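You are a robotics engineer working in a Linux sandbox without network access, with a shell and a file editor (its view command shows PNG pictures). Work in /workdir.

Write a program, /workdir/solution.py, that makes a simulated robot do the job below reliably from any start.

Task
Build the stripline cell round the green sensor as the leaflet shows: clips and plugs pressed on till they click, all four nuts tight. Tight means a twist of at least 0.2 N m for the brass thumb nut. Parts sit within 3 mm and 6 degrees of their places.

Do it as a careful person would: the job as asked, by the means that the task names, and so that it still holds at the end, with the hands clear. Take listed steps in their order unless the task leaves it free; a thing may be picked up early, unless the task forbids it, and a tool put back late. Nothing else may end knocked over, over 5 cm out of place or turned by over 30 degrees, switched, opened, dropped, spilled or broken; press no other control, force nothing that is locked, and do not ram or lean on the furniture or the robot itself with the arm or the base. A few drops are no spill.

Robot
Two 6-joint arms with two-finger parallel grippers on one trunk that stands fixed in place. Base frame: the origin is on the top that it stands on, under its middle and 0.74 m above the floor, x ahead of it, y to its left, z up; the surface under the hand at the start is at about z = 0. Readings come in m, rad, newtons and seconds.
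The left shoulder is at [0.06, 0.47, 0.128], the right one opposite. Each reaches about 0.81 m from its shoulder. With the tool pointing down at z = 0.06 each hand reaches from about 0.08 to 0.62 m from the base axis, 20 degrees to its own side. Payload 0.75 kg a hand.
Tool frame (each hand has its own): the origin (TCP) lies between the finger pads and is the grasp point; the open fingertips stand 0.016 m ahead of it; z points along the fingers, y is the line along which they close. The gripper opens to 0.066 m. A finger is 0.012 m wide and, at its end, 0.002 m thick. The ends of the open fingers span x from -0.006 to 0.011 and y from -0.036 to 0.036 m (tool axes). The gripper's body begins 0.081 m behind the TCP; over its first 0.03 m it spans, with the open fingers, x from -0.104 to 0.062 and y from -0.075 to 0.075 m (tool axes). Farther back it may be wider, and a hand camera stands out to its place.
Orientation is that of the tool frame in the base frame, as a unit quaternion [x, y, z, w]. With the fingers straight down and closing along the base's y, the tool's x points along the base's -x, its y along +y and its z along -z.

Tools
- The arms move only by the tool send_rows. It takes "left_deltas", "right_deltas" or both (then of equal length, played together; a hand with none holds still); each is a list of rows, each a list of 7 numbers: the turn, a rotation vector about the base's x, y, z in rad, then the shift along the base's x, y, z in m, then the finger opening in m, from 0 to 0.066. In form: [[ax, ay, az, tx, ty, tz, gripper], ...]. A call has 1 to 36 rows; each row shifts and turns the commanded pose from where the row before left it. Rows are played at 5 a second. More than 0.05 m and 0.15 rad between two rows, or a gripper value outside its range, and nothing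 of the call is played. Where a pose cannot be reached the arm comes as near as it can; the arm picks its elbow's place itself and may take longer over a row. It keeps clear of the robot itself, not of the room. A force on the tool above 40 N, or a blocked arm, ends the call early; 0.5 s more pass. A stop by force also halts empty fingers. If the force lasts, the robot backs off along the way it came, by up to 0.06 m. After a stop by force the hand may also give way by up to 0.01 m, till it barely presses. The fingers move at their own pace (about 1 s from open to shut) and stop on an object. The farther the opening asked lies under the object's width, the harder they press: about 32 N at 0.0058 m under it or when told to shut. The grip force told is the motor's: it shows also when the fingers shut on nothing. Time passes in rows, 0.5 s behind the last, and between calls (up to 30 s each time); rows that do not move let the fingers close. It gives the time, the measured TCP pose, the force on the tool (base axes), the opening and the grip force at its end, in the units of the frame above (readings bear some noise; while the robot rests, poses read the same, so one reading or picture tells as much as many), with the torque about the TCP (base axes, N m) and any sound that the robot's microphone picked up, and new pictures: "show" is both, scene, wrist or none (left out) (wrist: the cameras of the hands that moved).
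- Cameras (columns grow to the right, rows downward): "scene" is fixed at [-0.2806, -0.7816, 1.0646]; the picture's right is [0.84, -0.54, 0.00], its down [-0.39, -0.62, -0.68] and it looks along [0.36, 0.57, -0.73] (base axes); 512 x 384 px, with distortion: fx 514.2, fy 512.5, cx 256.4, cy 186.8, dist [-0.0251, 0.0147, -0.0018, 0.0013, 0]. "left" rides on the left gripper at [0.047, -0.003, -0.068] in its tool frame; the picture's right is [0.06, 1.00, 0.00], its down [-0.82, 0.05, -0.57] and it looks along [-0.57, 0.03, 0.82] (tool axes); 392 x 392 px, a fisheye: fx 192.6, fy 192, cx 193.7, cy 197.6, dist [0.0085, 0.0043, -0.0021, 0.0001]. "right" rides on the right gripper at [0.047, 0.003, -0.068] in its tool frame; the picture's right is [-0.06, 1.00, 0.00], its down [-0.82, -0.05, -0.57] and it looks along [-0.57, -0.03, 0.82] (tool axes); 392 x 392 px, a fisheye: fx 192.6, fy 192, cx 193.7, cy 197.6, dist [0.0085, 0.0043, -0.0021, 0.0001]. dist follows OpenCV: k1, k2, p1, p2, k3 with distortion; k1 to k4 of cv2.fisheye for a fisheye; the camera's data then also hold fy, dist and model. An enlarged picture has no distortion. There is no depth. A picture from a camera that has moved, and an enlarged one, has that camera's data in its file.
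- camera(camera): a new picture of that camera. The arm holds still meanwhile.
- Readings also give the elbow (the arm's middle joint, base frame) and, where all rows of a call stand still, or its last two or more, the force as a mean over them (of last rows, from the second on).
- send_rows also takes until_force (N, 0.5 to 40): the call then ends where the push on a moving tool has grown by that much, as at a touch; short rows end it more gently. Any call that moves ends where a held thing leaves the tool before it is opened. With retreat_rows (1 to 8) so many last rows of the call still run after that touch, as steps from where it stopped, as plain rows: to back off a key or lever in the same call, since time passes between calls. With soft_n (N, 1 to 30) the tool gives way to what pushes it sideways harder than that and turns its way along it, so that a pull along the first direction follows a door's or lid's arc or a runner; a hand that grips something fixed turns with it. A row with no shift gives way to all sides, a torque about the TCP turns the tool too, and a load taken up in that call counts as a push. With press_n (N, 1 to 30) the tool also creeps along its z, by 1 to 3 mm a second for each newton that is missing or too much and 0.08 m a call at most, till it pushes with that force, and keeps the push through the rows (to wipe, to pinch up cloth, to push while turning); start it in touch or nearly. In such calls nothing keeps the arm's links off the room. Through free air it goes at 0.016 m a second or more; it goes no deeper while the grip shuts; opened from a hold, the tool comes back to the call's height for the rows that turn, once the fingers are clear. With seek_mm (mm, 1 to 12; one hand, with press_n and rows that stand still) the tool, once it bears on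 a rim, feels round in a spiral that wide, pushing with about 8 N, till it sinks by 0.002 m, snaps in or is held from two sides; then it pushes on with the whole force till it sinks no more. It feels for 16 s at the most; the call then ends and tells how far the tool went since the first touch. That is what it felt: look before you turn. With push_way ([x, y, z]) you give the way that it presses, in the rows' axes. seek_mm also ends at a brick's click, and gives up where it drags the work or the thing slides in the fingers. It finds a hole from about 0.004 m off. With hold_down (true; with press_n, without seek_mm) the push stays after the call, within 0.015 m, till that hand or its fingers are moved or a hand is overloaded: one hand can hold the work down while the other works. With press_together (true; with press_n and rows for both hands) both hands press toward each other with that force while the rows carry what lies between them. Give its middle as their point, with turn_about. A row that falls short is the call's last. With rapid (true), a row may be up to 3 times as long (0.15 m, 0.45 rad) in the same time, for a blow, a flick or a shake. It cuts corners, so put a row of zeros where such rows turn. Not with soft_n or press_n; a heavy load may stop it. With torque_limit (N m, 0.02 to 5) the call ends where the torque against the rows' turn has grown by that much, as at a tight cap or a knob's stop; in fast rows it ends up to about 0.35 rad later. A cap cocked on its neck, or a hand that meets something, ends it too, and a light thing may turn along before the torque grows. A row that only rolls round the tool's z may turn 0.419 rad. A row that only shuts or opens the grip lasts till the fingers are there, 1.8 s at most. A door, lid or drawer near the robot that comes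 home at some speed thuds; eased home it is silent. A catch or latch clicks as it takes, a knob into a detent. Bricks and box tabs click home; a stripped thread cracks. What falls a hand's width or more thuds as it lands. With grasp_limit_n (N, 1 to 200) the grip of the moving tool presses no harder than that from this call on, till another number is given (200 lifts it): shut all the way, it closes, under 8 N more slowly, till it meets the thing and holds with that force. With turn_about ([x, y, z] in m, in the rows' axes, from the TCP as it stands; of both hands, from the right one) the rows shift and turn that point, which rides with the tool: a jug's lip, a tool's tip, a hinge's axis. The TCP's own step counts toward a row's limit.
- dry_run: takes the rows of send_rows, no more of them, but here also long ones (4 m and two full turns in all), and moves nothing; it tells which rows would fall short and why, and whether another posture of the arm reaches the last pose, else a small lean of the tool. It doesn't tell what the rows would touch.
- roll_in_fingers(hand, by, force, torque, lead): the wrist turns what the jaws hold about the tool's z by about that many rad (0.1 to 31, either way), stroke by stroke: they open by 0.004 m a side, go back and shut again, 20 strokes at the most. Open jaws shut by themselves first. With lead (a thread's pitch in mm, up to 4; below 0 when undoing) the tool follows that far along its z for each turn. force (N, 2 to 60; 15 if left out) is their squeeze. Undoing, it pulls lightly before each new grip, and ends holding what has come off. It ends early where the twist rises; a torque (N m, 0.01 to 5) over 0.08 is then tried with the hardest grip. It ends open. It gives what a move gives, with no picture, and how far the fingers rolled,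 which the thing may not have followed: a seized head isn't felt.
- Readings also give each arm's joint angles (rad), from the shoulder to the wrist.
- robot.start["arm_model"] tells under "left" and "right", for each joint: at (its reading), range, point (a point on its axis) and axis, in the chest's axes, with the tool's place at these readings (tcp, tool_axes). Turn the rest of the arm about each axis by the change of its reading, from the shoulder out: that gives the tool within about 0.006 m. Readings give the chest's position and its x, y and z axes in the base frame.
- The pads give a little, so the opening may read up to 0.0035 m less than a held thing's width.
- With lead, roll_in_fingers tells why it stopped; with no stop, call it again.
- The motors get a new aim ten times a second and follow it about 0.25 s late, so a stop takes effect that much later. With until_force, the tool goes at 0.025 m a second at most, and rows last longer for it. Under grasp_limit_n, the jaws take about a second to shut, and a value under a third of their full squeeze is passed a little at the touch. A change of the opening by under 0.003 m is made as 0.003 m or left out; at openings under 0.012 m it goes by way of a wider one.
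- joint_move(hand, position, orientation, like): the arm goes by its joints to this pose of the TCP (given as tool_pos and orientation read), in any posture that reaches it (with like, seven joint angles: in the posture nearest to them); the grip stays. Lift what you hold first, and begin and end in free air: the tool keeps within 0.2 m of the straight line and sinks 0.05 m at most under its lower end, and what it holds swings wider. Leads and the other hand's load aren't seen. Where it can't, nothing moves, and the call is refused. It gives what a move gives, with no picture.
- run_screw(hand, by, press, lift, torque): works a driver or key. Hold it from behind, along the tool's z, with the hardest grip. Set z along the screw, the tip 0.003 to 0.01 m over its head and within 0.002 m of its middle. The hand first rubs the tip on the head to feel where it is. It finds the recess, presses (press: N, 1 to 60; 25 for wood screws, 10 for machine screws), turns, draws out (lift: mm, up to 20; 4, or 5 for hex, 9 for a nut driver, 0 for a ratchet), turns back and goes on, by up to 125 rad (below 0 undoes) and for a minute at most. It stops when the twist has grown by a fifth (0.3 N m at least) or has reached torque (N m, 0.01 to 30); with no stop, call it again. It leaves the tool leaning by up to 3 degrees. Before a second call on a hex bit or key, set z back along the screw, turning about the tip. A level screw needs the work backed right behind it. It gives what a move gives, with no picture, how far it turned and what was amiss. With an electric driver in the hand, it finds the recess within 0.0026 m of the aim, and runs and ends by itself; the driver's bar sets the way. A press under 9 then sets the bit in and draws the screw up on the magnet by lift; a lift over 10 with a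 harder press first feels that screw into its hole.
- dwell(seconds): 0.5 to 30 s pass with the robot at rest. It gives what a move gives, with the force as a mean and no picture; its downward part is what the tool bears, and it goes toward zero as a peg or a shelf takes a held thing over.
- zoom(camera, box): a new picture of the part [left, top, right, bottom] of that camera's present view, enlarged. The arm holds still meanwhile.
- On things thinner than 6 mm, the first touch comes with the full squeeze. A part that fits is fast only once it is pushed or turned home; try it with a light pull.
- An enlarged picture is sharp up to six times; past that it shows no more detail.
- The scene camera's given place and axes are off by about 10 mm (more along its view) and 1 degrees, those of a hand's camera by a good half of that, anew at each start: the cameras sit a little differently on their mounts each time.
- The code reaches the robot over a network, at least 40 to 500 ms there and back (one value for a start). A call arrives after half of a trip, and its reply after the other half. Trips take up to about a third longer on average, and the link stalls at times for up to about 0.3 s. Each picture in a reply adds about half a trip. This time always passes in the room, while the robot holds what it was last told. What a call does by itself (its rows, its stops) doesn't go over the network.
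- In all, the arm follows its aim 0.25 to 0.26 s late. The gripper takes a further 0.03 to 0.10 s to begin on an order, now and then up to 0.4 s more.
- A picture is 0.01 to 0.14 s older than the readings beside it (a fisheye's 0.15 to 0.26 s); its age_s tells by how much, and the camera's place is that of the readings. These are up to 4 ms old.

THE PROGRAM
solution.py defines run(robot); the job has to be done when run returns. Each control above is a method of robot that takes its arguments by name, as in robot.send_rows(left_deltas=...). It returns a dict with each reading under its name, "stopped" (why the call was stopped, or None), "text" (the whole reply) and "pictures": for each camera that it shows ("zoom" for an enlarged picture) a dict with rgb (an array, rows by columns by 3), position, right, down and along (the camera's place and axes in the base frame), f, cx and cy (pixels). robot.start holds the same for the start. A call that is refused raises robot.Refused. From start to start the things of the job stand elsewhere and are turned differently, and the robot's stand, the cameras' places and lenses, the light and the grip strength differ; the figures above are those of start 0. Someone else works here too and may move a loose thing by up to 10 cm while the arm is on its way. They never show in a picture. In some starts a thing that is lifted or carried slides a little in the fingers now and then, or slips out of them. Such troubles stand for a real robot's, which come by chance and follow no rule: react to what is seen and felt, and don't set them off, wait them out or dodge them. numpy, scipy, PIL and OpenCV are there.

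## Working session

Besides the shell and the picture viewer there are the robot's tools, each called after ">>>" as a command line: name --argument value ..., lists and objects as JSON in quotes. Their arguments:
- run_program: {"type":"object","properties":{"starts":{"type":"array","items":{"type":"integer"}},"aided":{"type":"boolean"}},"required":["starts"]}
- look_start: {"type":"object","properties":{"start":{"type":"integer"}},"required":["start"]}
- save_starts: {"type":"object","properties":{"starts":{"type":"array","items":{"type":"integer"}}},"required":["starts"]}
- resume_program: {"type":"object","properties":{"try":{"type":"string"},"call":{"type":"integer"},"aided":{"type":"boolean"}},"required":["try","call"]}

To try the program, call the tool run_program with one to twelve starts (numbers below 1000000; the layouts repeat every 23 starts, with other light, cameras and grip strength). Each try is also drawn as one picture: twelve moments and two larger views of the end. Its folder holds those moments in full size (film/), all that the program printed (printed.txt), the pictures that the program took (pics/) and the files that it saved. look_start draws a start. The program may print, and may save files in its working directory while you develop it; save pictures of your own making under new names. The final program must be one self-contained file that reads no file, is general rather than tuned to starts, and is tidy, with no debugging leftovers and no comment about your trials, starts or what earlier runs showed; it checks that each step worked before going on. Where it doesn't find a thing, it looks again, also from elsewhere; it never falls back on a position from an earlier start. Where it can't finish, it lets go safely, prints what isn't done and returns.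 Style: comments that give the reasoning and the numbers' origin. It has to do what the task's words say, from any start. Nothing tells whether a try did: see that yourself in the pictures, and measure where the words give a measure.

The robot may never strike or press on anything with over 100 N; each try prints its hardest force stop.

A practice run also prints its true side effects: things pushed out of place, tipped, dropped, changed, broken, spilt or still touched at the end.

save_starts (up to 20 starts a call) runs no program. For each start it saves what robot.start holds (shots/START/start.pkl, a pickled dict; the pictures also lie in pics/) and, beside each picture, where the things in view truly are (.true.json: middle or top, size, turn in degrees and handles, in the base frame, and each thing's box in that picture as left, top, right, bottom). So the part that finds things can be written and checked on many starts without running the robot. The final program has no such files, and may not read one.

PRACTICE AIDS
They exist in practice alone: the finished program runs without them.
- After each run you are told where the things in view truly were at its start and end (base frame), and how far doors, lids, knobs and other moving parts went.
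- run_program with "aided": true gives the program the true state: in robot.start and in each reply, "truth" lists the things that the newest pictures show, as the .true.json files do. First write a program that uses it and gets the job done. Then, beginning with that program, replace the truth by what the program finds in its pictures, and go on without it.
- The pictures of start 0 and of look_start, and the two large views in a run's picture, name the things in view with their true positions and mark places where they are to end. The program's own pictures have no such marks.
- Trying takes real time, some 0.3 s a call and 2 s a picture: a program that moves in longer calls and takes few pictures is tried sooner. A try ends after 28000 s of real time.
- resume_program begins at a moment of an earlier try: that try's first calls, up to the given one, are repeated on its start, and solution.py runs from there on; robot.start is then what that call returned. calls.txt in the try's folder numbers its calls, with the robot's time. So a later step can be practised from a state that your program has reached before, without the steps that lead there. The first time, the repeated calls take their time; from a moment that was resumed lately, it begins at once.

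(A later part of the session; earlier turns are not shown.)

>>> run_program --starts '[20,21,22,300,301,302,303,304,305,306,307,308]'

```text
start 20: the program ran to its end; ended at 1440 s after 935 calls; force stops 0; side effects: none; picture: runs/069_start20/film.png
truly, at the start (base frame, m): pillar middle [0.363, 0.241, 0.044], turned 176.0 degrees; pillar middle [0.359, 0.189, 0.044], turned 176.0 degrees; pillar middle [0.311, 0.245, 0.044], turned 176.0 degrees; pillar middle [0.307, 0.193, 0.044], turned 176.0 degrees; white insulator middle [0.251, 0.332, 0.017], turned -26.0 degrees; white insulator middle [0.407, 0.079, 0.017], turned 126.0 degrees; green sensor middle [0.494, -0.349, 0.009], turned 159.0 degrees; copper strip middle [0.489, 0.137, 0.013], turned -106.0 degrees; cell roof middle [0.487, -0.122, 0.026], turned -82.0 degrees; brass thumb nut middle [0.517, -0.288, 0.009], turned 176.0 degrees; brass thumb nut middle [0.239, -0.389, 0.009], turned 64.0 degrees; brass thumb nut middle [0.311, -0.384, 0.009], turned 72.0 degrees; brass thumb nut middle [0.063, -0.18, 0.009], turned 71.0 degrees; contact clip middle [0.059, 0.107, 0.008], turned -133.0 degrees; contact clip middle [0.451, 0.328, 0.008], turned 8.0 degrees; blue attenuator middle [0.426, -0.264, 0.009], turned -8.0 degrees
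truly, at the end (base frame, m): pillar middle [0.223, 0.026, 0.048], turned -177.0 degrees; pillar middle [0.335, 0.029, 0.048], turned 147.0 degrees; pillar middle [0.338, -0.075, 0.048], turned 115.0 degrees; pillar middle [0.226, -0.078, 0.048], turned 115.0 degrees; white insulator middle [0.283, -0.115, 0.029], turned 137.0 degrees; white insulator middle [0.278, 0.066, 0.029], turned 96.0 degrees; copper strip middle [0.281, -0.025, 0.047], turned -88.0 degrees; cell roof middle [0.281, -0.024, 0.097], turned -88.0 degrees; brass thumb nut middle [0.338, -0.075, 0.095], turned -178.0 degrees; brass thumb nut middle [0.335, 0.029, 0.095], turned 70.0 degrees; brass thumb nut middle [0.223, 0.026, 0.095], turned 49.0 degrees; brass thumb nut middle [0.226, -0.078, 0.095], turned 3.0 degrees; contact clip middle [0.283, -0.115, 0.056], turned -131.0 degrees; contact clip middle [0.278, 0.065, 0.056], turned 9.0 degrees; blue attenuator middle [0.277, 0.115, 0.04], turned 180.0 degrees; red load middle [0.284, -0.164, 0.035], turned -34.0 degrees
Trouble: the insulator sticks half way
Trouble: the left arm can't get where it is sent
The cell is built.

start 21: the program ran to its end; ended at 1401 s after 912 calls; force stops 0; side effects: none; picture: runs/069_start21/film.png
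truly, at the start (base frame, m): pillar middle [0.378, 0.256, 0.044], turned 180.0 degrees; pillar middle [0.378, 0.204, 0.044], turned 180.0 degrees; pillar middle [0.326, 0.256, 0.044], turned 180.0 degrees; pillar middle [0.326, 0.204, 0.044], turned 180.0 degrees; white insulator middle [0.244, 0.243, 0.025], turned 170.0 degrees; white insulator middle [0.133, 0.229, 0.017], turned 145.0 degrees; green sensor middle [0.516, -0.283, 0.009], turned -175.0 degrees; copper strip middle [0.442, 0.162, 0.013], turned -90.0 degrees; cell roof middle [0.479, -0.027, 0.024], turned 81.0 degrees; brass thumb nut middle [0.1, -0.078, 0.009], turned -97.0 degrees; brass thumb nut middle [0.148, -0.173, 0.009], turned 55.0 degrees; brass thumb nut middle [0.041, -0.191, 0.009], turned 143.0 degrees; brass thumb nut middle [0.193, -0.298, 0.012], turned 88.0 degrees; contact clip middle [0.147, 0.011, 0.008], turned 9.0 degrees; contact clip middle [0.099, 0.043, 0.008], turned 164.0 degrees; blue attenuator middle [0.381, -0.361, 0.009], turned 46.0 degrees
truly, at the end (base frame, m): pillar middle [0.228, 0.031, 0.048], turned 165.0 degrees; pillar middle [0.34, -0.074, 0.048], turned -168.0 degrees; pillar middle [0.228, -0.073, 0.048], turned 105.0 degrees; white insulator middle [0.285, 0.068, 0.029], turned -174.0 degrees; white insulator middle [0.284, -0.112, 0.029], turned -16.0 degrees; copper strip middle [0.284, -0.022, 0.047], turned -90.0 degrees; cell roof middle [0.284, -0.021, 0.097], turned 90.0 degrees; brass thumb nut middle [0.228, -0.073, 0.095], turned -116.0 degrees; brass thumb nut middle [0.34, -0.073, 0.095], turned 78.0 degrees; brass thumb nut middle [0.228, 0.031, 0.095], turned 29.0 degrees; brass thumb nut middle [0.34, 0.031, 0.095], turned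 108.0 degrees; contact clip middle [0.285, 0.069, 0.056], turned 40.0 degrees; contact clip middle [0.284, -0.111, 0.056], turned 151.0 degrees; blue attenuator middle [0.284, 0.119, 0.04], turned 26.0 degrees; red load middle [0.284, -0.161, 0.035], turned -40.0 degrees; coaxial plug holder middle [0.35, -0.27, 0.007], turned -90.0 degrees
The cell is built.

start 22: the program ran to its end; ended at 2331 s after 1528 calls; force stops 3, the hardest at 45 N; side effects: none; picture: runs/069_start22/film.png
truly, at the start (base frame, m): pillar middle [0.378, 0.256, 0.044], turned 180.0 degrees; pillar middle [0.378, 0.204, 0.044], turned 180.0 degrees; pillar middle [0.326, 0.256, 0.044], turned 180.0 degrees; pillar middle [0.326, 0.204, 0.044], turned 180.0 degrees; white insulator middle [0.166, 0.179, 0.017], turned -98.0 degrees; white insulator middle [0.133, 0.228, 0.017], turned 155.0 degrees; green sensor middle [0.502, -0.326, 0.009], turned 18.0 degrees; copper strip middle [0.445, 0.125, 0.013], turned -87.0 degrees; cell roof middle [0.486, 0.015, 0.027], turned -88.0 degrees; brass thumb nut middle [0.464, -0.256, 0.009], turned -176.0 degrees; brass thumb nut middle [0.465, -0.164, 0.013], turned 49.0 degrees; brass thumb nut middle [0.405, -0.187, 0.009], turned 44.0 degrees; brass thumb nut middle [0.331, -0.362, 0.009], turned -125.0 degrees; contact clip middle [0.275, 0.167, 0.008], turned 176.0 degrees; contact clip middle [0.529, 0.223, 0.008], turned 160.0 degrees; blue attenuator middle [0.285, -0.422, 0.009], turned 84.0 degrees
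truly, at the end (base frame, m): pillar middle [0.215, 0.028, 0.048], turned 158.0 degrees; pillar middle [0.326, 0.013, 0.048], turned 140.0 degrees; pillar middle [0.312, -0.09, 0.048], turned -120.0 degrees; white insulator middle [0.276, 0.058, 0.029], turned -107.0 degrees; white insulator middle [0.251, -0.12, 0.029], turned 159.0 degrees; green sensor middle [0.264, -0.031, 0.021], turned 82.0 degrees; copper strip middle [0.264, -0.031, 0.047], turned -98.0 degrees; cell roof middle [0.263, -0.031, 0.097], turned 83.0 degrees; brass thumb nut middle [0.215, 0.028, 0.095], turned 178.0 degrees; brass thumb nut middle [0.312, -0.09, 0.095], turned 25.0 degrees; brass thumb nut middle [0.201, -0.076, 0.095], turned -178.0 degrees; brass thumb nut middle [0.326, 0.013, 0.095], turned -110.0 degrees; contact clip middle [0.252, -0.12, 0.056], turned 83.0 degrees; contact clip middle [0.275, 0.058, 0.056], turned 153.0 degrees; blue attenuator middle [0.381, 0.123, 0.009], turned 117.0 degrees; red load middle [0.549, -0.219, 0.009], turned -95.0 degrees
Trouble: the insulator is no longer where it was
Trouble: the right arm stopped: stopped in row 8 (right hand): the force on the tool passed its limit at 42 N (the readings are from after the stop); the commanded pose is now the measured one
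Trouble: the fingers did not get the nut
Trouble: the nut has turned in the fingers
Trouble: the nut has left the fingers
Trouble: the left arm stopped: stopped in row 6 (left hand): the force on the tool passed its limit at 45 N (the readings are from after the stop); the commanded pose is now the measured one
Trouble: the left arm can't get where it is sent
Trouble: the left arm can't get where it is sent
Trouble: the left arm can't get where it is sent
Trouble: the left arm can't get where it is sent
Trouble: the left arm can't get where it is sent
Trouble: the left arm can't get where it is sent
Trouble: the left arm can't get where it is sent
Trouble: the left arm can't get where it is sent
Trouble: the left arm can't get where it is sent
Trouble: the left arm can't get where it is sent
Trouble: the left arm can't get where it is sent
Trouble: the left arm can't get where it is sent
Trouble: the left arm can't get where it is sent
Not done: blue plug, red plug

start 300: the program ran to its end; ended at 2012 s after 1294 calls; force stops 0; side effects: none; picture: runs/069_start300/film.png
truly, at the start (base frame, m): pillar middle [0.386, 0.239, 0.044], turned 175.0 degrees; pillar middle [0.382, 0.187, 0.044], turned 175.0 degrees; pillar middle [0.334, 0.243, 0.044], turned 175.0 degrees; pillar middle [0.33, 0.191, 0.044], turned 175.0 degrees; white insulator middle [0.521, 0.109, 0.017], turned 115.0 degrees; white insulator middle [0.342, 0.344, 0.017], turned 37.0 degrees; green sensor middle [0.067, -0.294, 0.009], turned -16.0 degrees; copper strip middle [0.457, 0.115, 0.013], turned -90.0 degrees; cell roof middle [0.469, -0.118, 0.026], turned -87.0 degrees; brass thumb nut middle [0.412, -0.262, 0.009], turned -84.0 degrees; brass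 thumb nut middle [0.347, -0.357, 0.009], turned -26.0 degrees; brass thumb nut middle [0.227, -0.226, 0.017], turned 180.0 degrees; brass thumb nut middle [0.479, -0.298, 0.009], turned -114.0 degrees; contact clip middle [0.255, 0.304, 0.008], turned 100.0 degrees; contact clip middle [0.167, 0.324, 0.008], turned 15.0 degrees; blue attenuator middle [0.252, -0.276, 0.033], turned 53.0 degrees
truly, at the end (base frame, m): pillar middle [0.217, 0.028, 0.048], turned 157.0 degrees; pillar middle [0.329, 0.033, 0.048], turned 168.0 degrees; pillar middle [0.334, -0.071, 0.048], turned -108.0 degrees; pillar middle [0.222, -0.076, 0.048], turned 129.0 degrees; white insulator middle [0.28, -0.111, 0.029], turned 174.0 degrees; white insulator middle [0.272, 0.068, 0.029], turned 41.0 degrees; copper strip middle [0.276, -0.021, 0.047], turned -87.0 degrees; cell roof middle [0.275, -0.021, 0.097], turned -87.0 degrees; brass thumb nut middle [0.334, -0.071, 0.095], turned -91.0 degrees; brass thumb nut middle [0.217, 0.028, 0.095], turned 72.0 degrees; brass thumb nut middle [0.329, 0.033, 0.095], turned -9.0 degrees; brass thumb nut middle [0.222, -0.076, 0.095], turned -120.0 degrees; contact clip middle [0.272, 0.068, 0.056], turned 43.0 degrees; contact clip middle [0.279, -0.112, 0.056], turned -154.0 degrees; blue attenuator middle [0.269, 0.118, 0.04], turned -41.0 degrees; red load middle [0.282, -0.161, 0.035], turned -99.0 degrees
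Trouble: the right arm stopped: stopped in row 1 (right hand): the held thing left the tool; the commanded pose is now the measured one
Trouble: the nut lay where it couldn't be taken
Trouble: the nut lay where it couldn't be taken
Trouble: a nut does not get tight
The cell is built.

start 301: the program ran to its end; ended at 608 s after 385 calls; force stops 1, the hardest at 40 N; side effects: cell pillar is still touched; picture: runs/069_start301/film.png
truly, at the start (base frame, m): pillar middle [0.383, 0.279, 0.044], turned -174.0 degrees; pillar middle [0.389, 0.228, 0.044], turned -174.0 degrees; pillar middle [0.332, 0.274, 0.044], turned -174.0 degrees; pillar middle [0.337, 0.222, 0.044], turned -174.0 degrees; white insulator middle [0.157, 0.169, 0.017], turned -71.0 degrees; white insulator middle [0.466, 0.285, 0.017], turned 24.0 degrees; green sensor middle [0.498, -0.322, 0.009], turned -76.0 degrees; copper strip middle [0.474, 0.108, 0.013], turned -87.0 degrees; cell roof middle [0.498, -0.117, 0.026], turned 91.0 degrees; brass thumb nut middle [0.427, -0.392, 0.009], turned 47.0 degrees; brass thumb nut middle [0.309, -0.367, 0.009], turned 64.0 degrees; brass thumb nut middle [0.393, -0.185, 0.009], turned -63.0 degrees; brass thumb nut middle [0.178, -0.4, 0.009], turned 73.0 degrees; contact clip middle [0.402, 0.101, 0.008], turned 120.0 degrees; contact clip middle [0.401, 0.058, 0.008], turned -167.0 degrees; blue attenuator middle [0.156, -0.31, 0.009], turned -115.0 degrees
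truly, at the end (base frame, m): pillar middle [0.229, 0.032, 0.048], turned -174.0 degrees; pillar middle [0.225, -0.072, 0.135], turned -124.0 degrees; pillar middle [0.33, 0.275, 0.044], turned -173.0 degrees; pillar middle [0.341, 0.032, 0.048], turned -159.0 degrees; white insulator middle [0.285, -0.11, 0.029], turned -132.0 degrees; copper strip middle [0.285, -0.02, 0.047], turned -90.0 degrees; cell roof middle [0.498, -0.117, 0.026], turned 91.0 degrees; brass thumb nut middle [0.427, -0.392, 0.009], turned 47.0 degrees; brass thumb nut middle [0.309, -0.367, 0.009], turned 64.0 degrees; brass thumb nut middle [0.393, -0.185, 0.009], turned -63.0 degrees; brass thumb nut middle [0.178, -0.4, 0.009], turned 73.0 degrees; contact clip middle [0.285, -0.11, 0.056], turned 147.0 degrees; blue attenuator middle [0.156, -0.31, 0.009], turned -115.0 degrees; red load middle [0.528, -0.249, 0.009], turned 5.0 degrees; cell base middle [0.285, -0.02, 0.05], turned -90.0 degrees; brass nut board middle [0.25, -0.27, 0.004], turned -90.0 degrees
Trouble: the left arm stopped: stopped in row 6 (left hand): the force on the tool passed its limit at 40 N (the readings are from after the stop); the commanded pose is now the measured one
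Trouble: the left arm can't get where it is sent
Trouble: the left arm can't get where it is sent
Trouble: the left arm can't get where it is sent
Trouble: the left arm can't get where it is sent
Trouble: the left arm can't get where it is sent
Trouble: the left arm can't get where it is sent
Trouble: the left arm can't get where it is sent
Trouble: the left arm can't get where it is sent
Trouble: the left arm can't get where it is sent
Trouble: the left arm can't get where it is sent
Trouble: the left arm can't get where it is sent
Trouble: the left arm can't get where it is sent
Trouble: the left arm can't get where it is sent
Trouble: the left arm can't get where it is sent
Not done: pillar, roof, nut, blue plug, red plug
Trouble: the left arm can't get where it is sent
Trouble: the left arm can't get where it is sent
Trouble: the left arm can't get where it is sent
Trouble: the left arm can't get where it is sent

start 302: the program ran to its end; ended at 1699 s after 971 calls; force stops 0; side effects: none; picture: runs/069_start302/film.png
truly, at the start (base frame, m): pillar middle [0.39, 0.248, 0.044], turned 176.0 degrees; pillar middle [0.386, 0.196, 0.044], turned 176.0 degrees; pillar middle [0.338, 0.252, 0.044], turned 176.0 degrees; pillar middle [0.334, 0.2, 0.044], turned 176.0 degrees; white insulator middle [0.061, 0.158, 0.017], turned -33.0 degrees; white insulator middle [0.201, 0.326, 0.017], turned 30.0 degrees; green sensor middle [0.263, -0.404, 0.009], turned 0.0 degrees; copper strip middle [0.492, 0.129, 0.013], turned -102.0 degrees; cell roof middle [0.475, -0.109, 0.026], turned -92.0 degrees; brass thumb nut middle [0.431, -0.315, 0.009], turned 41.0 degrees; brass thumb nut middle [0.247, -0.25, 0.017], turned -19.0 degrees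; brass thumb nut middle [0.426, -0.37, 0.009], turned -89.0 degrees; brass thumb nut middle [0.139, -0.191, 0.009], turned -165.0 degrees; contact clip middle [0.106, 0.243, 0.008], turned -86.0 degrees; contact clip middle [0.434, 0.338, 0.008], turned 78.0 degrees; blue attenuator middle [0.067, -0.234, 0.009], turned 36.0 degrees
truly, at the end (base frame, m): pillar middle [0.225, 0.032, 0.048], turned 178.0 degrees; pillar middle [0.338, 0.032, 0.048], turned 145.0 degrees; pillar middle [0.337, -0.072, 0.048], turned 167.0 degrees; pillar middle [0.226, -0.072, 0.048], turned 114.0 degrees; white insulator middle [0.282, -0.11, 0.029], turned 136.0 degrees; copper strip middle [0.281, -0.02, 0.047], turned -90.0 degrees; cell roof middle [0.282, -0.019, 0.097], turned -90.0 degrees; brass thumb nut middle [0.338, -0.072, 0.095], turned 38.0 degrees; brass thumb nut middle [0.225, 0.032, 0.095], turned -70.0 degrees; brass thumb nut middle [0.226, -0.072, 0.095], turned -77.0 degrees; brass thumb nut middle [0.337, 0.032, 0.095], turned -157.0 degrees; contact clip middle [0.282, -0.11, 0.056], turned 127.0 degrees; contact clip middle [0.281, 0.07, 0.056], turned 79.0 degrees; blue attenuator middle [0.281, 0.12, 0.04], turned 46.0 degrees; red load middle [0.282, -0.16, 0.035], turned -37.0 degrees; coaxial plug holder middle [0.35, -0.27, 0.007], turned -90.0 degrees
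Trouble: the insulator sticks half way
Trouble: the nut is no longer where it was
Trouble: the nut has left the fingers
The cell is built.

start 303: the program ran to its end; ended at 1396 s after 872 calls; force stops 0; side effects: none; picture: runs/069_start303/film.png
truly, at the start (base frame, m): pillar middle [0.378, 0.243, 0.044], turned -179.0 degrees; pillar middle [0.379, 0.191, 0.044], turned -179.0 degrees; pillar middle [0.326, 0.242, 0.044], turned -179.0 degrees; pillar middle [0.327, 0.19, 0.044], turned -179.0 degrees; white insulator middle [0.327, 0.328, 0.017], turned 120.0 degrees; white insulator middle [0.153, -0.036, 0.017], turned -74.0 degrees; green sensor middle [0.419, -0.269, 0.009], turned -41.0 degrees; copper strip middle [0.466, 0.117, 0.013], turned -97.0 degrees; cell roof middle [0.461, -0.109, 0.026], turned -93.0 degrees; brass thumb nut middle [0.315, -0.413, 0.009], turned 67.0 degrees; brass thumb nut middle [0.301, -0.324, 0.009], turned -109.0 degrees; brass thumb nut middle [0.473, -0.341, 0.009], turned -130.0 degrees; brass thumb nut middle [0.148, -0.23, 0.017], turned 23.0 degrees; contact clip middle [0.386, 0.312, 0.008], turned -125.0 degrees; contact clip middle [0.273, 0.32, 0.008], turned -67.0 degrees; blue attenuator middle [0.081, -0.026, 0.009], turned 69.0 degrees
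truly, at the end (base frame, m): pillar middle [0.227, 0.032, 0.048], turned 151.0 degrees; pillar middle [0.34, -0.072, 0.048], turned -139.0 degrees; pillar middle [0.227, -0.072, 0.048], turned -179.0 degrees; white insulator middle [0.284, -0.11, 0.029], turned -102.0 degrees; copper strip middle [0.283, -0.019, 0.047], turned -90.0 degrees; cell roof middle [0.283, -0.02, 0.097], turned -90.0 degrees; brass thumb nut middle [0.339, 0.033, 0.095], turned -27.0 degrees; brass thumb nut middle [0.228, -0.072, 0.095], turned -76.0 degrees; brass thumb nut middle [0.34, -0.071, 0.095], turned -154.0 degrees; brass thumb nut middle [0.227, 0.032, 0.095], turned 91.0 degrees; contact clip middle [0.283, 0.07, 0.056], turned -171.0 degrees; contact clip middle [0.284, -0.11, 0.056], turned -64.0 degrees; blue attenuator middle [0.283, 0.12, 0.04], turned 49.0 degrees; red load middle [0.285, -0.161, 0.035], turned -73.0 degrees; coaxial plug holder middle [0.35, -0.27, 0.007], turned -90.0 degrees; cell parts board middle [0.297, 0.218, 0.01], turned -88.0 degrees
The cell is built.

start 304: the program ran to its end; ended at 1329 s after 870 calls; force stops 0; side effects: none; picture: runs/069_start304/film.png
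truly, at the start (base frame, m): pillar middle [0.358, 0.241, 0.044], turned 177.0 degrees; pillar middle [0.355, 0.189, 0.044], turned 177.0 degrees; pillar middle [0.306, 0.244, 0.044], turned 177.0 degrees; pillar middle [0.303, 0.192, 0.044], turned 177.0 degrees; white insulator middle [0.446, 0.241, 0.017], turned 63.0 degrees; white insulator middle [0.079, 0.278, 0.017], turned -163.0 degrees; green sensor middle [0.376, -0.427, 0.009], turned 115.0 degrees; copper strip middle [0.466, 0.073, 0.013], turned -90.0 degrees; cell roof middle [0.468, -0.189, 0.025], turned 87.0 degrees; brass thumb nut middle [0.146, -0.16, 0.009], turned 0.0 degrees; brass thumb nut middle [0.179, -0.259, 0.012], turned 84.0 degrees; brass thumb nut middle [0.06, -0.135, 0.009], turned -54.0 degrees; brass thumb nut middle [0.247, -0.336, 0.012], turned 0.0 degrees; contact clip middle [0.39, 0.01, 0.008], turned 85.0 degrees; contact clip middle [0.114, -0.037, 0.008], turned -138.0 degrees; blue attenuator middle [0.099, -0.3, 0.009], turned -96.0 degrees
truly, at the end (base frame, m): pillar middle [0.22, 0.024, 0.048], turned 177.0 degrees; pillar middle [0.332, 0.029, 0.048], turned 145.0 degrees; pillar middle [0.336, -0.076, 0.048], turned -70.0 degrees; pillar middle [0.224, -0.079, 0.048], turned 119.0 degrees; white insulator middle [0.275, 0.064, 0.029], turned 64.0 degrees; white insulator middle [0.282, -0.116, 0.029], turned 48.0 degrees; copper strip middle [0.279, -0.026, 0.047], turned -88.0 degrees; cell roof middle [0.279, -0.026, 0.097], turned 92.0 degrees; brass thumb nut middle [0.336, -0.075, 0.095], turned -68.0 degrees; brass thumb nut middle [0.22, 0.024, 0.095], turned -121.0 degrees; brass thumb nut middle [0.225, -0.08, 0.095], turned -106.0 degrees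; brass thumb nut middle [0.332, 0.028, 0.095], turned 151.0 degrees; contact clip middle [0.282, -0.116, 0.056], turned 151.0 degrees; contact clip middle [0.275, 0.064, 0.056], turned -134.0 degrees; blue attenuator middle [0.273, 0.114, 0.04], turned 145.0 degrees; red load middle [0.284, -0.166, 0.036], turned -33.0 degrees
The cell is built.

start 305: the program ran to its end; ended at 1651 s after 953 calls; force stops 0; side effects: none; picture: runs/069_start305/film.png
truly, at the start (base frame, m): pillar middle [0.379, 0.249, 0.044], turned -177.0 degrees; pillar middle [0.382, 0.198, 0.044], turned -177.0 degrees; pillar middle [0.327, 0.247, 0.044], turned -177.0 degrees; pillar middle [0.33, 0.195, 0.044], turned -177.0 degrees; white insulator middle [0.398, 0.34, 0.017], turned -78.0 degrees; white insulator middle [0.52, 0.018, 0.017], turned -165.0 degrees; green sensor middle [0.426, -0.249, 0.009], turned -101.0 degrees; copper strip middle [0.457, 0.115, 0.013], turned -90.0 degrees; cell roof middle [0.502, 0.156, 0.024], turned 88.0 degrees; brass thumb nut middle [0.496, -0.156, 0.009], turned 24.0 degrees; brass thumb nut middle [0.194, -0.379, 0.009], turned -22.0 degrees; brass thumb nut middle [0.492, -0.319, 0.009], turned 71.0 degrees; brass thumb nut middle [0.183, -0.268, 0.012], turned -103.0 degrees; contact clip middle [0.153, 0.285, 0.008], turned 3.0 degrees; contact clip middle [0.3, 0.307, 0.008], turned 179.0 degrees; blue attenuator middle [0.119, -0.037, 0.009], turned -159.0 degrees
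truly, at the end (base frame, m): pillar middle [0.227, 0.03, 0.048], turned -180.0 degrees; pillar middle [0.226, -0.074, 0.048], turned -126.0 degrees; pillar middle [0.338, -0.075, 0.048], turned -147.0 degrees; pillar middle [0.34, 0.029, 0.048], turned -150.0 degrees; white insulator middle [0.283, 0.068, 0.029], turned -80.0 degrees; white insulator middle [0.283, -0.112, 0.029], turned -108.0 degrees; copper strip middle [0.283, -0.023, 0.047], turned -90.0 degrees; cell roof middle [0.284, -0.022, 0.097], turned 90.0 degrees; brass thumb nut middle [0.227, 0.03, 0.095], turned 30.0 degrees; brass thumb nut middle [0.227, -0.074, 0.095], turned 40.0 degrees; brass thumb nut middle [0.339, -0.075, 0.095], turned 62.0 degrees; brass thumb nut middle [0.339, 0.029, 0.095], turned 141.0 degrees; contact clip middle [0.282, -0.113, 0.056], turned -175.0 degrees; blue attenuator middle [0.284, 0.117, 0.04], turned 79.0 degrees; red load middle [0.281, -0.162, 0.035], turned -47.0 degrees; coaxial plug holder middle [0.35, -0.27, 0.007], turned -90.0 degrees
The cell is built.

start 306: the program ran to its end; ended at 1498 s after 1038 calls; force stops 0; side effects: none; picture: runs/069_start306/film.png
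truly, at the start (base frame, m): pillar middle [0.378, 0.256, 0.044], turned 180.0 degrees; pillar middle [0.378, 0.204, 0.044], turned 180.0 degrees; pillar middle [0.326, 0.256, 0.044], turned 180.0 degrees; pillar middle [0.326, 0.204, 0.044], turned 180.0 degrees; white insulator middle [0.112, 0.222, 0.017], turned -40.0 degrees; white insulator middle [0.157, 0.246, 0.017], turned 151.0 degrees; green sensor middle [0.55, -0.274, 0.009], turned 158.0 degrees; copper strip middle [0.509, 0.123, 0.013], turned -92.0 degrees; cell roof middle [0.492, -0.117, 0.026], turned -81.0 degrees; brass thumb nut middle [0.033, -0.246, 0.009], turned -169.0 degrees; brass thumb nut middle [0.472, -0.361, 0.009], turned 147.0 degrees; brass thumb nut middle [0.257, -0.422, 0.009], turned 98.0 degrees; brass thumb nut middle [0.121, -0.096, 0.009], turned -100.0 degrees; contact clip middle [0.439, 0.31, 0.008], turned -3.0 degrees; contact clip middle [0.207, 0.306, 0.008], turned 45.0 degrees; blue attenuator middle [0.115, -0.304, 0.009], turned 41.0 degrees
truly, at the end (base frame, m): pillar middle [0.224, 0.027, 0.048], turned 171.0 degrees; pillar middle [0.335, 0.022, 0.048], turned -172.0 degrees; pillar middle [0.332, -0.082, 0.048], turned -170.0 degrees; pillar middle [0.22, -0.078, 0.048], turned 103.0 degrees; white insulator middle [0.281, 0.062, 0.029], turned 19.0 degrees; white insulator middle [0.274, -0.118, 0.029], turned -12.0 degrees; copper strip middle [0.278, -0.027, 0.047], turned -92.0 degrees; cell roof middle [0.277, -0.027, 0.097], turned -92.0 degrees; brass thumb nut middle [0.224, 0.026, 0.095], turned 67.0 degrees; brass thumb nut middle [0.332, -0.082, 0.095], turned 130.0 degrees; brass thumb nut middle [0.336, 0.022, 0.095], turned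 156.0 degrees; brass thumb nut middle [0.22, -0.078, 0.095], turned -107.0 degrees; contact clip middle [0.281, 0.062, 0.056], turned -17.0 degrees; contact clip middle [0.274, -0.118, 0.056], turned -112.0 degrees; blue attenuator middle [0.282, 0.113, 0.04], turned 60.0 degrees; red load middle [0.272, -0.168, 0.035], turned -47.0 degrees
Trouble: the left arm stopped: stopped in row 5 (left hand): the held thing left the tool; the commanded pose is now the measured one
Trouble: the nut has left the fingers
The cell is built.

start 307: the program ran to its end; ended at 1919 s after 1172 calls; force stops 1, the hardest at 40 N; side effects: none; picture: runs/069_start307/film.png
truly, at the start (base frame, m): pillar middle [0.383, 0.238, 0.044], turned 174.0 degrees; pillar middle [0.377, 0.187, 0.044], turned 174.0 degrees; pillar middle [0.331, 0.243, 0.044], turned 174.0 degrees; pillar middle [0.326, 0.192, 0.044], turned 174.0 degrees; white insulator middle [0.098, 0.157, 0.017], turned 26.0 degrees; white insulator middle [0.399, 0.339, 0.017], turned 48.0 degrees; green sensor middle [0.437, -0.401, 0.009], turned -58.0 degrees; copper strip middle [0.458, 0.163, 0.013], turned -94.0 degrees; cell roof middle [0.465, -0.115, 0.026], turned -90.0 degrees; brass thumb nut middle [0.428, -0.274, 0.009], turned 105.0 degrees; brass thumb nut middle [0.298, -0.375, 0.009], turned 145.0 degrees; brass thumb nut middle [0.515, -0.282, 0.009], turned -116.0 degrees; brass thumb nut middle [0.074, -0.154, 0.009], turned 77.0 degrees; contact clip middle [0.396, 0.058, 0.008], turned 153.0 degrees; contact clip middle [0.538, 0.022, 0.008], turned -67.0 degrees; blue attenuator middle [0.103, -0.086, 0.009], turned -166.0 degrees
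truly, at the end (base frame, m): pillar middle [0.338, 0.029, 0.048], turned 134.0 degrees; pillar middle [0.226, 0.029, 0.048], turned 157.0 degrees; pillar middle [0.338, -0.074, 0.048], turned -98.0 degrees; pillar middle [0.226, -0.075, 0.048], turned 126.0 degrees; white insulator middle [0.282, -0.113, 0.029], turned -21.0 degrees; white insulator middle [0.281, 0.067, 0.029], turned 33.0 degrees; copper strip middle [0.282, -0.023, 0.047], turned -90.0 degrees; cell roof middle [0.282, -0.022, 0.097], turned -90.0 degrees; brass thumb nut middle [0.226, -0.075, 0.095], turned -38.0 degrees; brass thumb nut middle [0.338, 0.03, 0.095], turned 145.0 degrees; brass thumb nut middle [0.338, -0.074, 0.095], turned -146.0 degrees; brass thumb nut middle [0.226, 0.029, 0.095], turned 51.0 degrees; contact clip middle [0.281, 0.067, 0.056], turned 169.0 degrees; contact clip middle [0.282, -0.113, 0.056], turned -95.0 degrees; blue attenuator middle [0.281, 0.117, 0.04], turned -81.0 degrees; red load middle [0.282, -0.162, 0.035], turned -34.0 degrees
Trouble: the right arm stopped: stopped in row 7 (right hand): the held thing left the tool; the commanded pose is now the measured one
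Trouble: the nut has turned in the fingers
Trouble: the left arm stopped: stopped in row 6 (left hand): the held thing left the tool; the commanded pose is now the measured one
The cell is built.

start 308: the program ran to its end; ended at 1533 s after 1006 calls; force stops 0; side effects: none; picture: runs/069_start308/film.png
truly, at the start (base frame, m): pillar middle [0.385, 0.258, 0.044], turned 179.0 degrees; pillar middle [0.384, 0.206, 0.044], turned 179.0 degrees; pillar middle [0.333, 0.259, 0.044], turned 179.0 degrees; pillar middle [0.332, 0.207, 0.044], turned 179.0 degrees; white insulator middle [0.222, 0.315, 0.017], turned -34.0 degrees; white insulator middle [0.229, 0.376, 0.017], turned 50.0 degrees; green sensor middle [0.3, -0.365, 0.009], turned -27.0 degrees; copper strip middle [0.482, 0.114, 0.013], turned -95.0 degrees; cell roof middle [0.501, -0.121, 0.026], turned 92.0 degrees; brass thumb nut middle [0.534, -0.32, 0.009], turned 29.0 degrees; brass thumb nut middle [0.206, -0.39, 0.009], turned 170.0 degrees; brass thumb nut middle [0.063, -0.276, 0.009], turned -157.0 degrees; brass thumb nut middle [0.096, -0.047, 0.009], turned 36.0 degrees; contact clip middle [0.181, 0.051, 0.008], turned 49.0 degrees; contact clip middle [0.142, 0.137, 0.008], turned -62.0 degrees; blue attenuator middle [0.121, -0.11, 0.009], turned 2.0 degrees
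truly, at the end (base frame, m): pillar middle [0.225, 0.029, 0.048], turned 166.0 degrees; pillar middle [0.225, -0.076, 0.048], turned -174.0 degrees; pillar middle [0.337, -0.075, 0.048], turned 178.0 degrees; white insulator middle [0.282, -0.114, 0.029], turned 160.0 degrees; copper strip middle [0.281, -0.023, 0.047], turned -90.0 degrees; cell roof middle [0.281, -0.023, 0.097], turned 90.0 degrees; brass thumb nut middle [0.338, -0.075, 0.095], turned 6.0 degrees; brass thumb nut middle [0.337, 0.029, 0.095], turned 66.0 degrees; brass thumb nut middle [0.225, 0.028, 0.095], turned -145.0 degrees; brass thumb nut middle [0.226, -0.076, 0.095], turned 10.0 degrees; contact clip middle [0.282, -0.113, 0.056], turned 8.0 degrees; blue attenuator middle [0.28, 0.117, 0.04], turned 95.0 degrees; red load middle [0.282, -0.163, 0.035], turned -37.0 degrees; coaxial plug holder middle [0.35, -0.27, 0.007], turned -90.0 degrees; brass nut board middle [0.25, -0.27, 0.004], turned -90.0 degrees; cell parts board middle [0.303, 0.234, 0.01], turned -91.0 degrees
Trouble: the right arm stopped: stopped in row 6 (right hand): the held thing left the tool; the commanded pose is now the measured one
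Trouble: the blue plug is no longer where it was
Trouble: the left arm stopped: stopped in row 5 (left hand): the held thing left the tool; the commanded pose is now the measured one
The cell is built.
```

```bash
cd /workdir && ls runs/069_start301 runs/069_start301/film && tail -50 runs/069_start301/calls.txt | cut -c1-260
```

```text
runs/069_start301:
calls.txt
film
film.png
pics
printed.txt
solution.py

runs/069_start301/film:
00_0s.png
01_32s.png
02_56s.png
03_86s.png
04_146s.png
05_188s.png
06_226s.png
07_283s.png
08_353s.png
09_439s.png
10_514s.png
11_608s.png
336 532.7 s camera
337 533.0 s zoom
338 537.5 s send_rows
339 537.7 s camera
340 538.0 s zoom
341 540.8 s send_rows
342 542.1 s send_rows
343 543.3 s send_rows
344 544.4 s send_rows
345 545.5 s send_rows
346 546.6 s send_rows
347 547.9 s send_rows
348 549.6 s send_rows
349 553.6 s send_rows
350 553.7 s camera
351 554.0 s zoom
352 555.0 s zoom
353 556.8 s send_rows
354 558.1 s send_rows
355 559.8 s send_rows
356 561.5 s send_rows
357 562.5 s send_rows
358 564.2 s send_rows
359 564.3 s camera
360 564.6 s zoom
361 565.7 s zoom
362 567.5 s send_rows
363 568.8 s send_rows
364 570.5 s send_rows
365 572.2 s send_rows
366 573.2 s send_rows
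367 574.2 s joint_move
368 575.5 s send_rows
369 577.5 s send_rows
370 579.4 s send_rows
371 581.4 s send_rows
372 583.2 s send_rows
373 585.2 s send_rows
374 587.2 s send_rows
375 589.1 s send_rows
376 591.1 s send_rows
377 593.0 s send_rows
378 595.1 s send_rows
379 597.2 s send_rows
380 599.3 s send_rows
381 601.4 s send_rows
382 603.5 s send_rows
383 605.6 s send_rows
384 606.9 s send_rows
385 608.1 s send_rows
```

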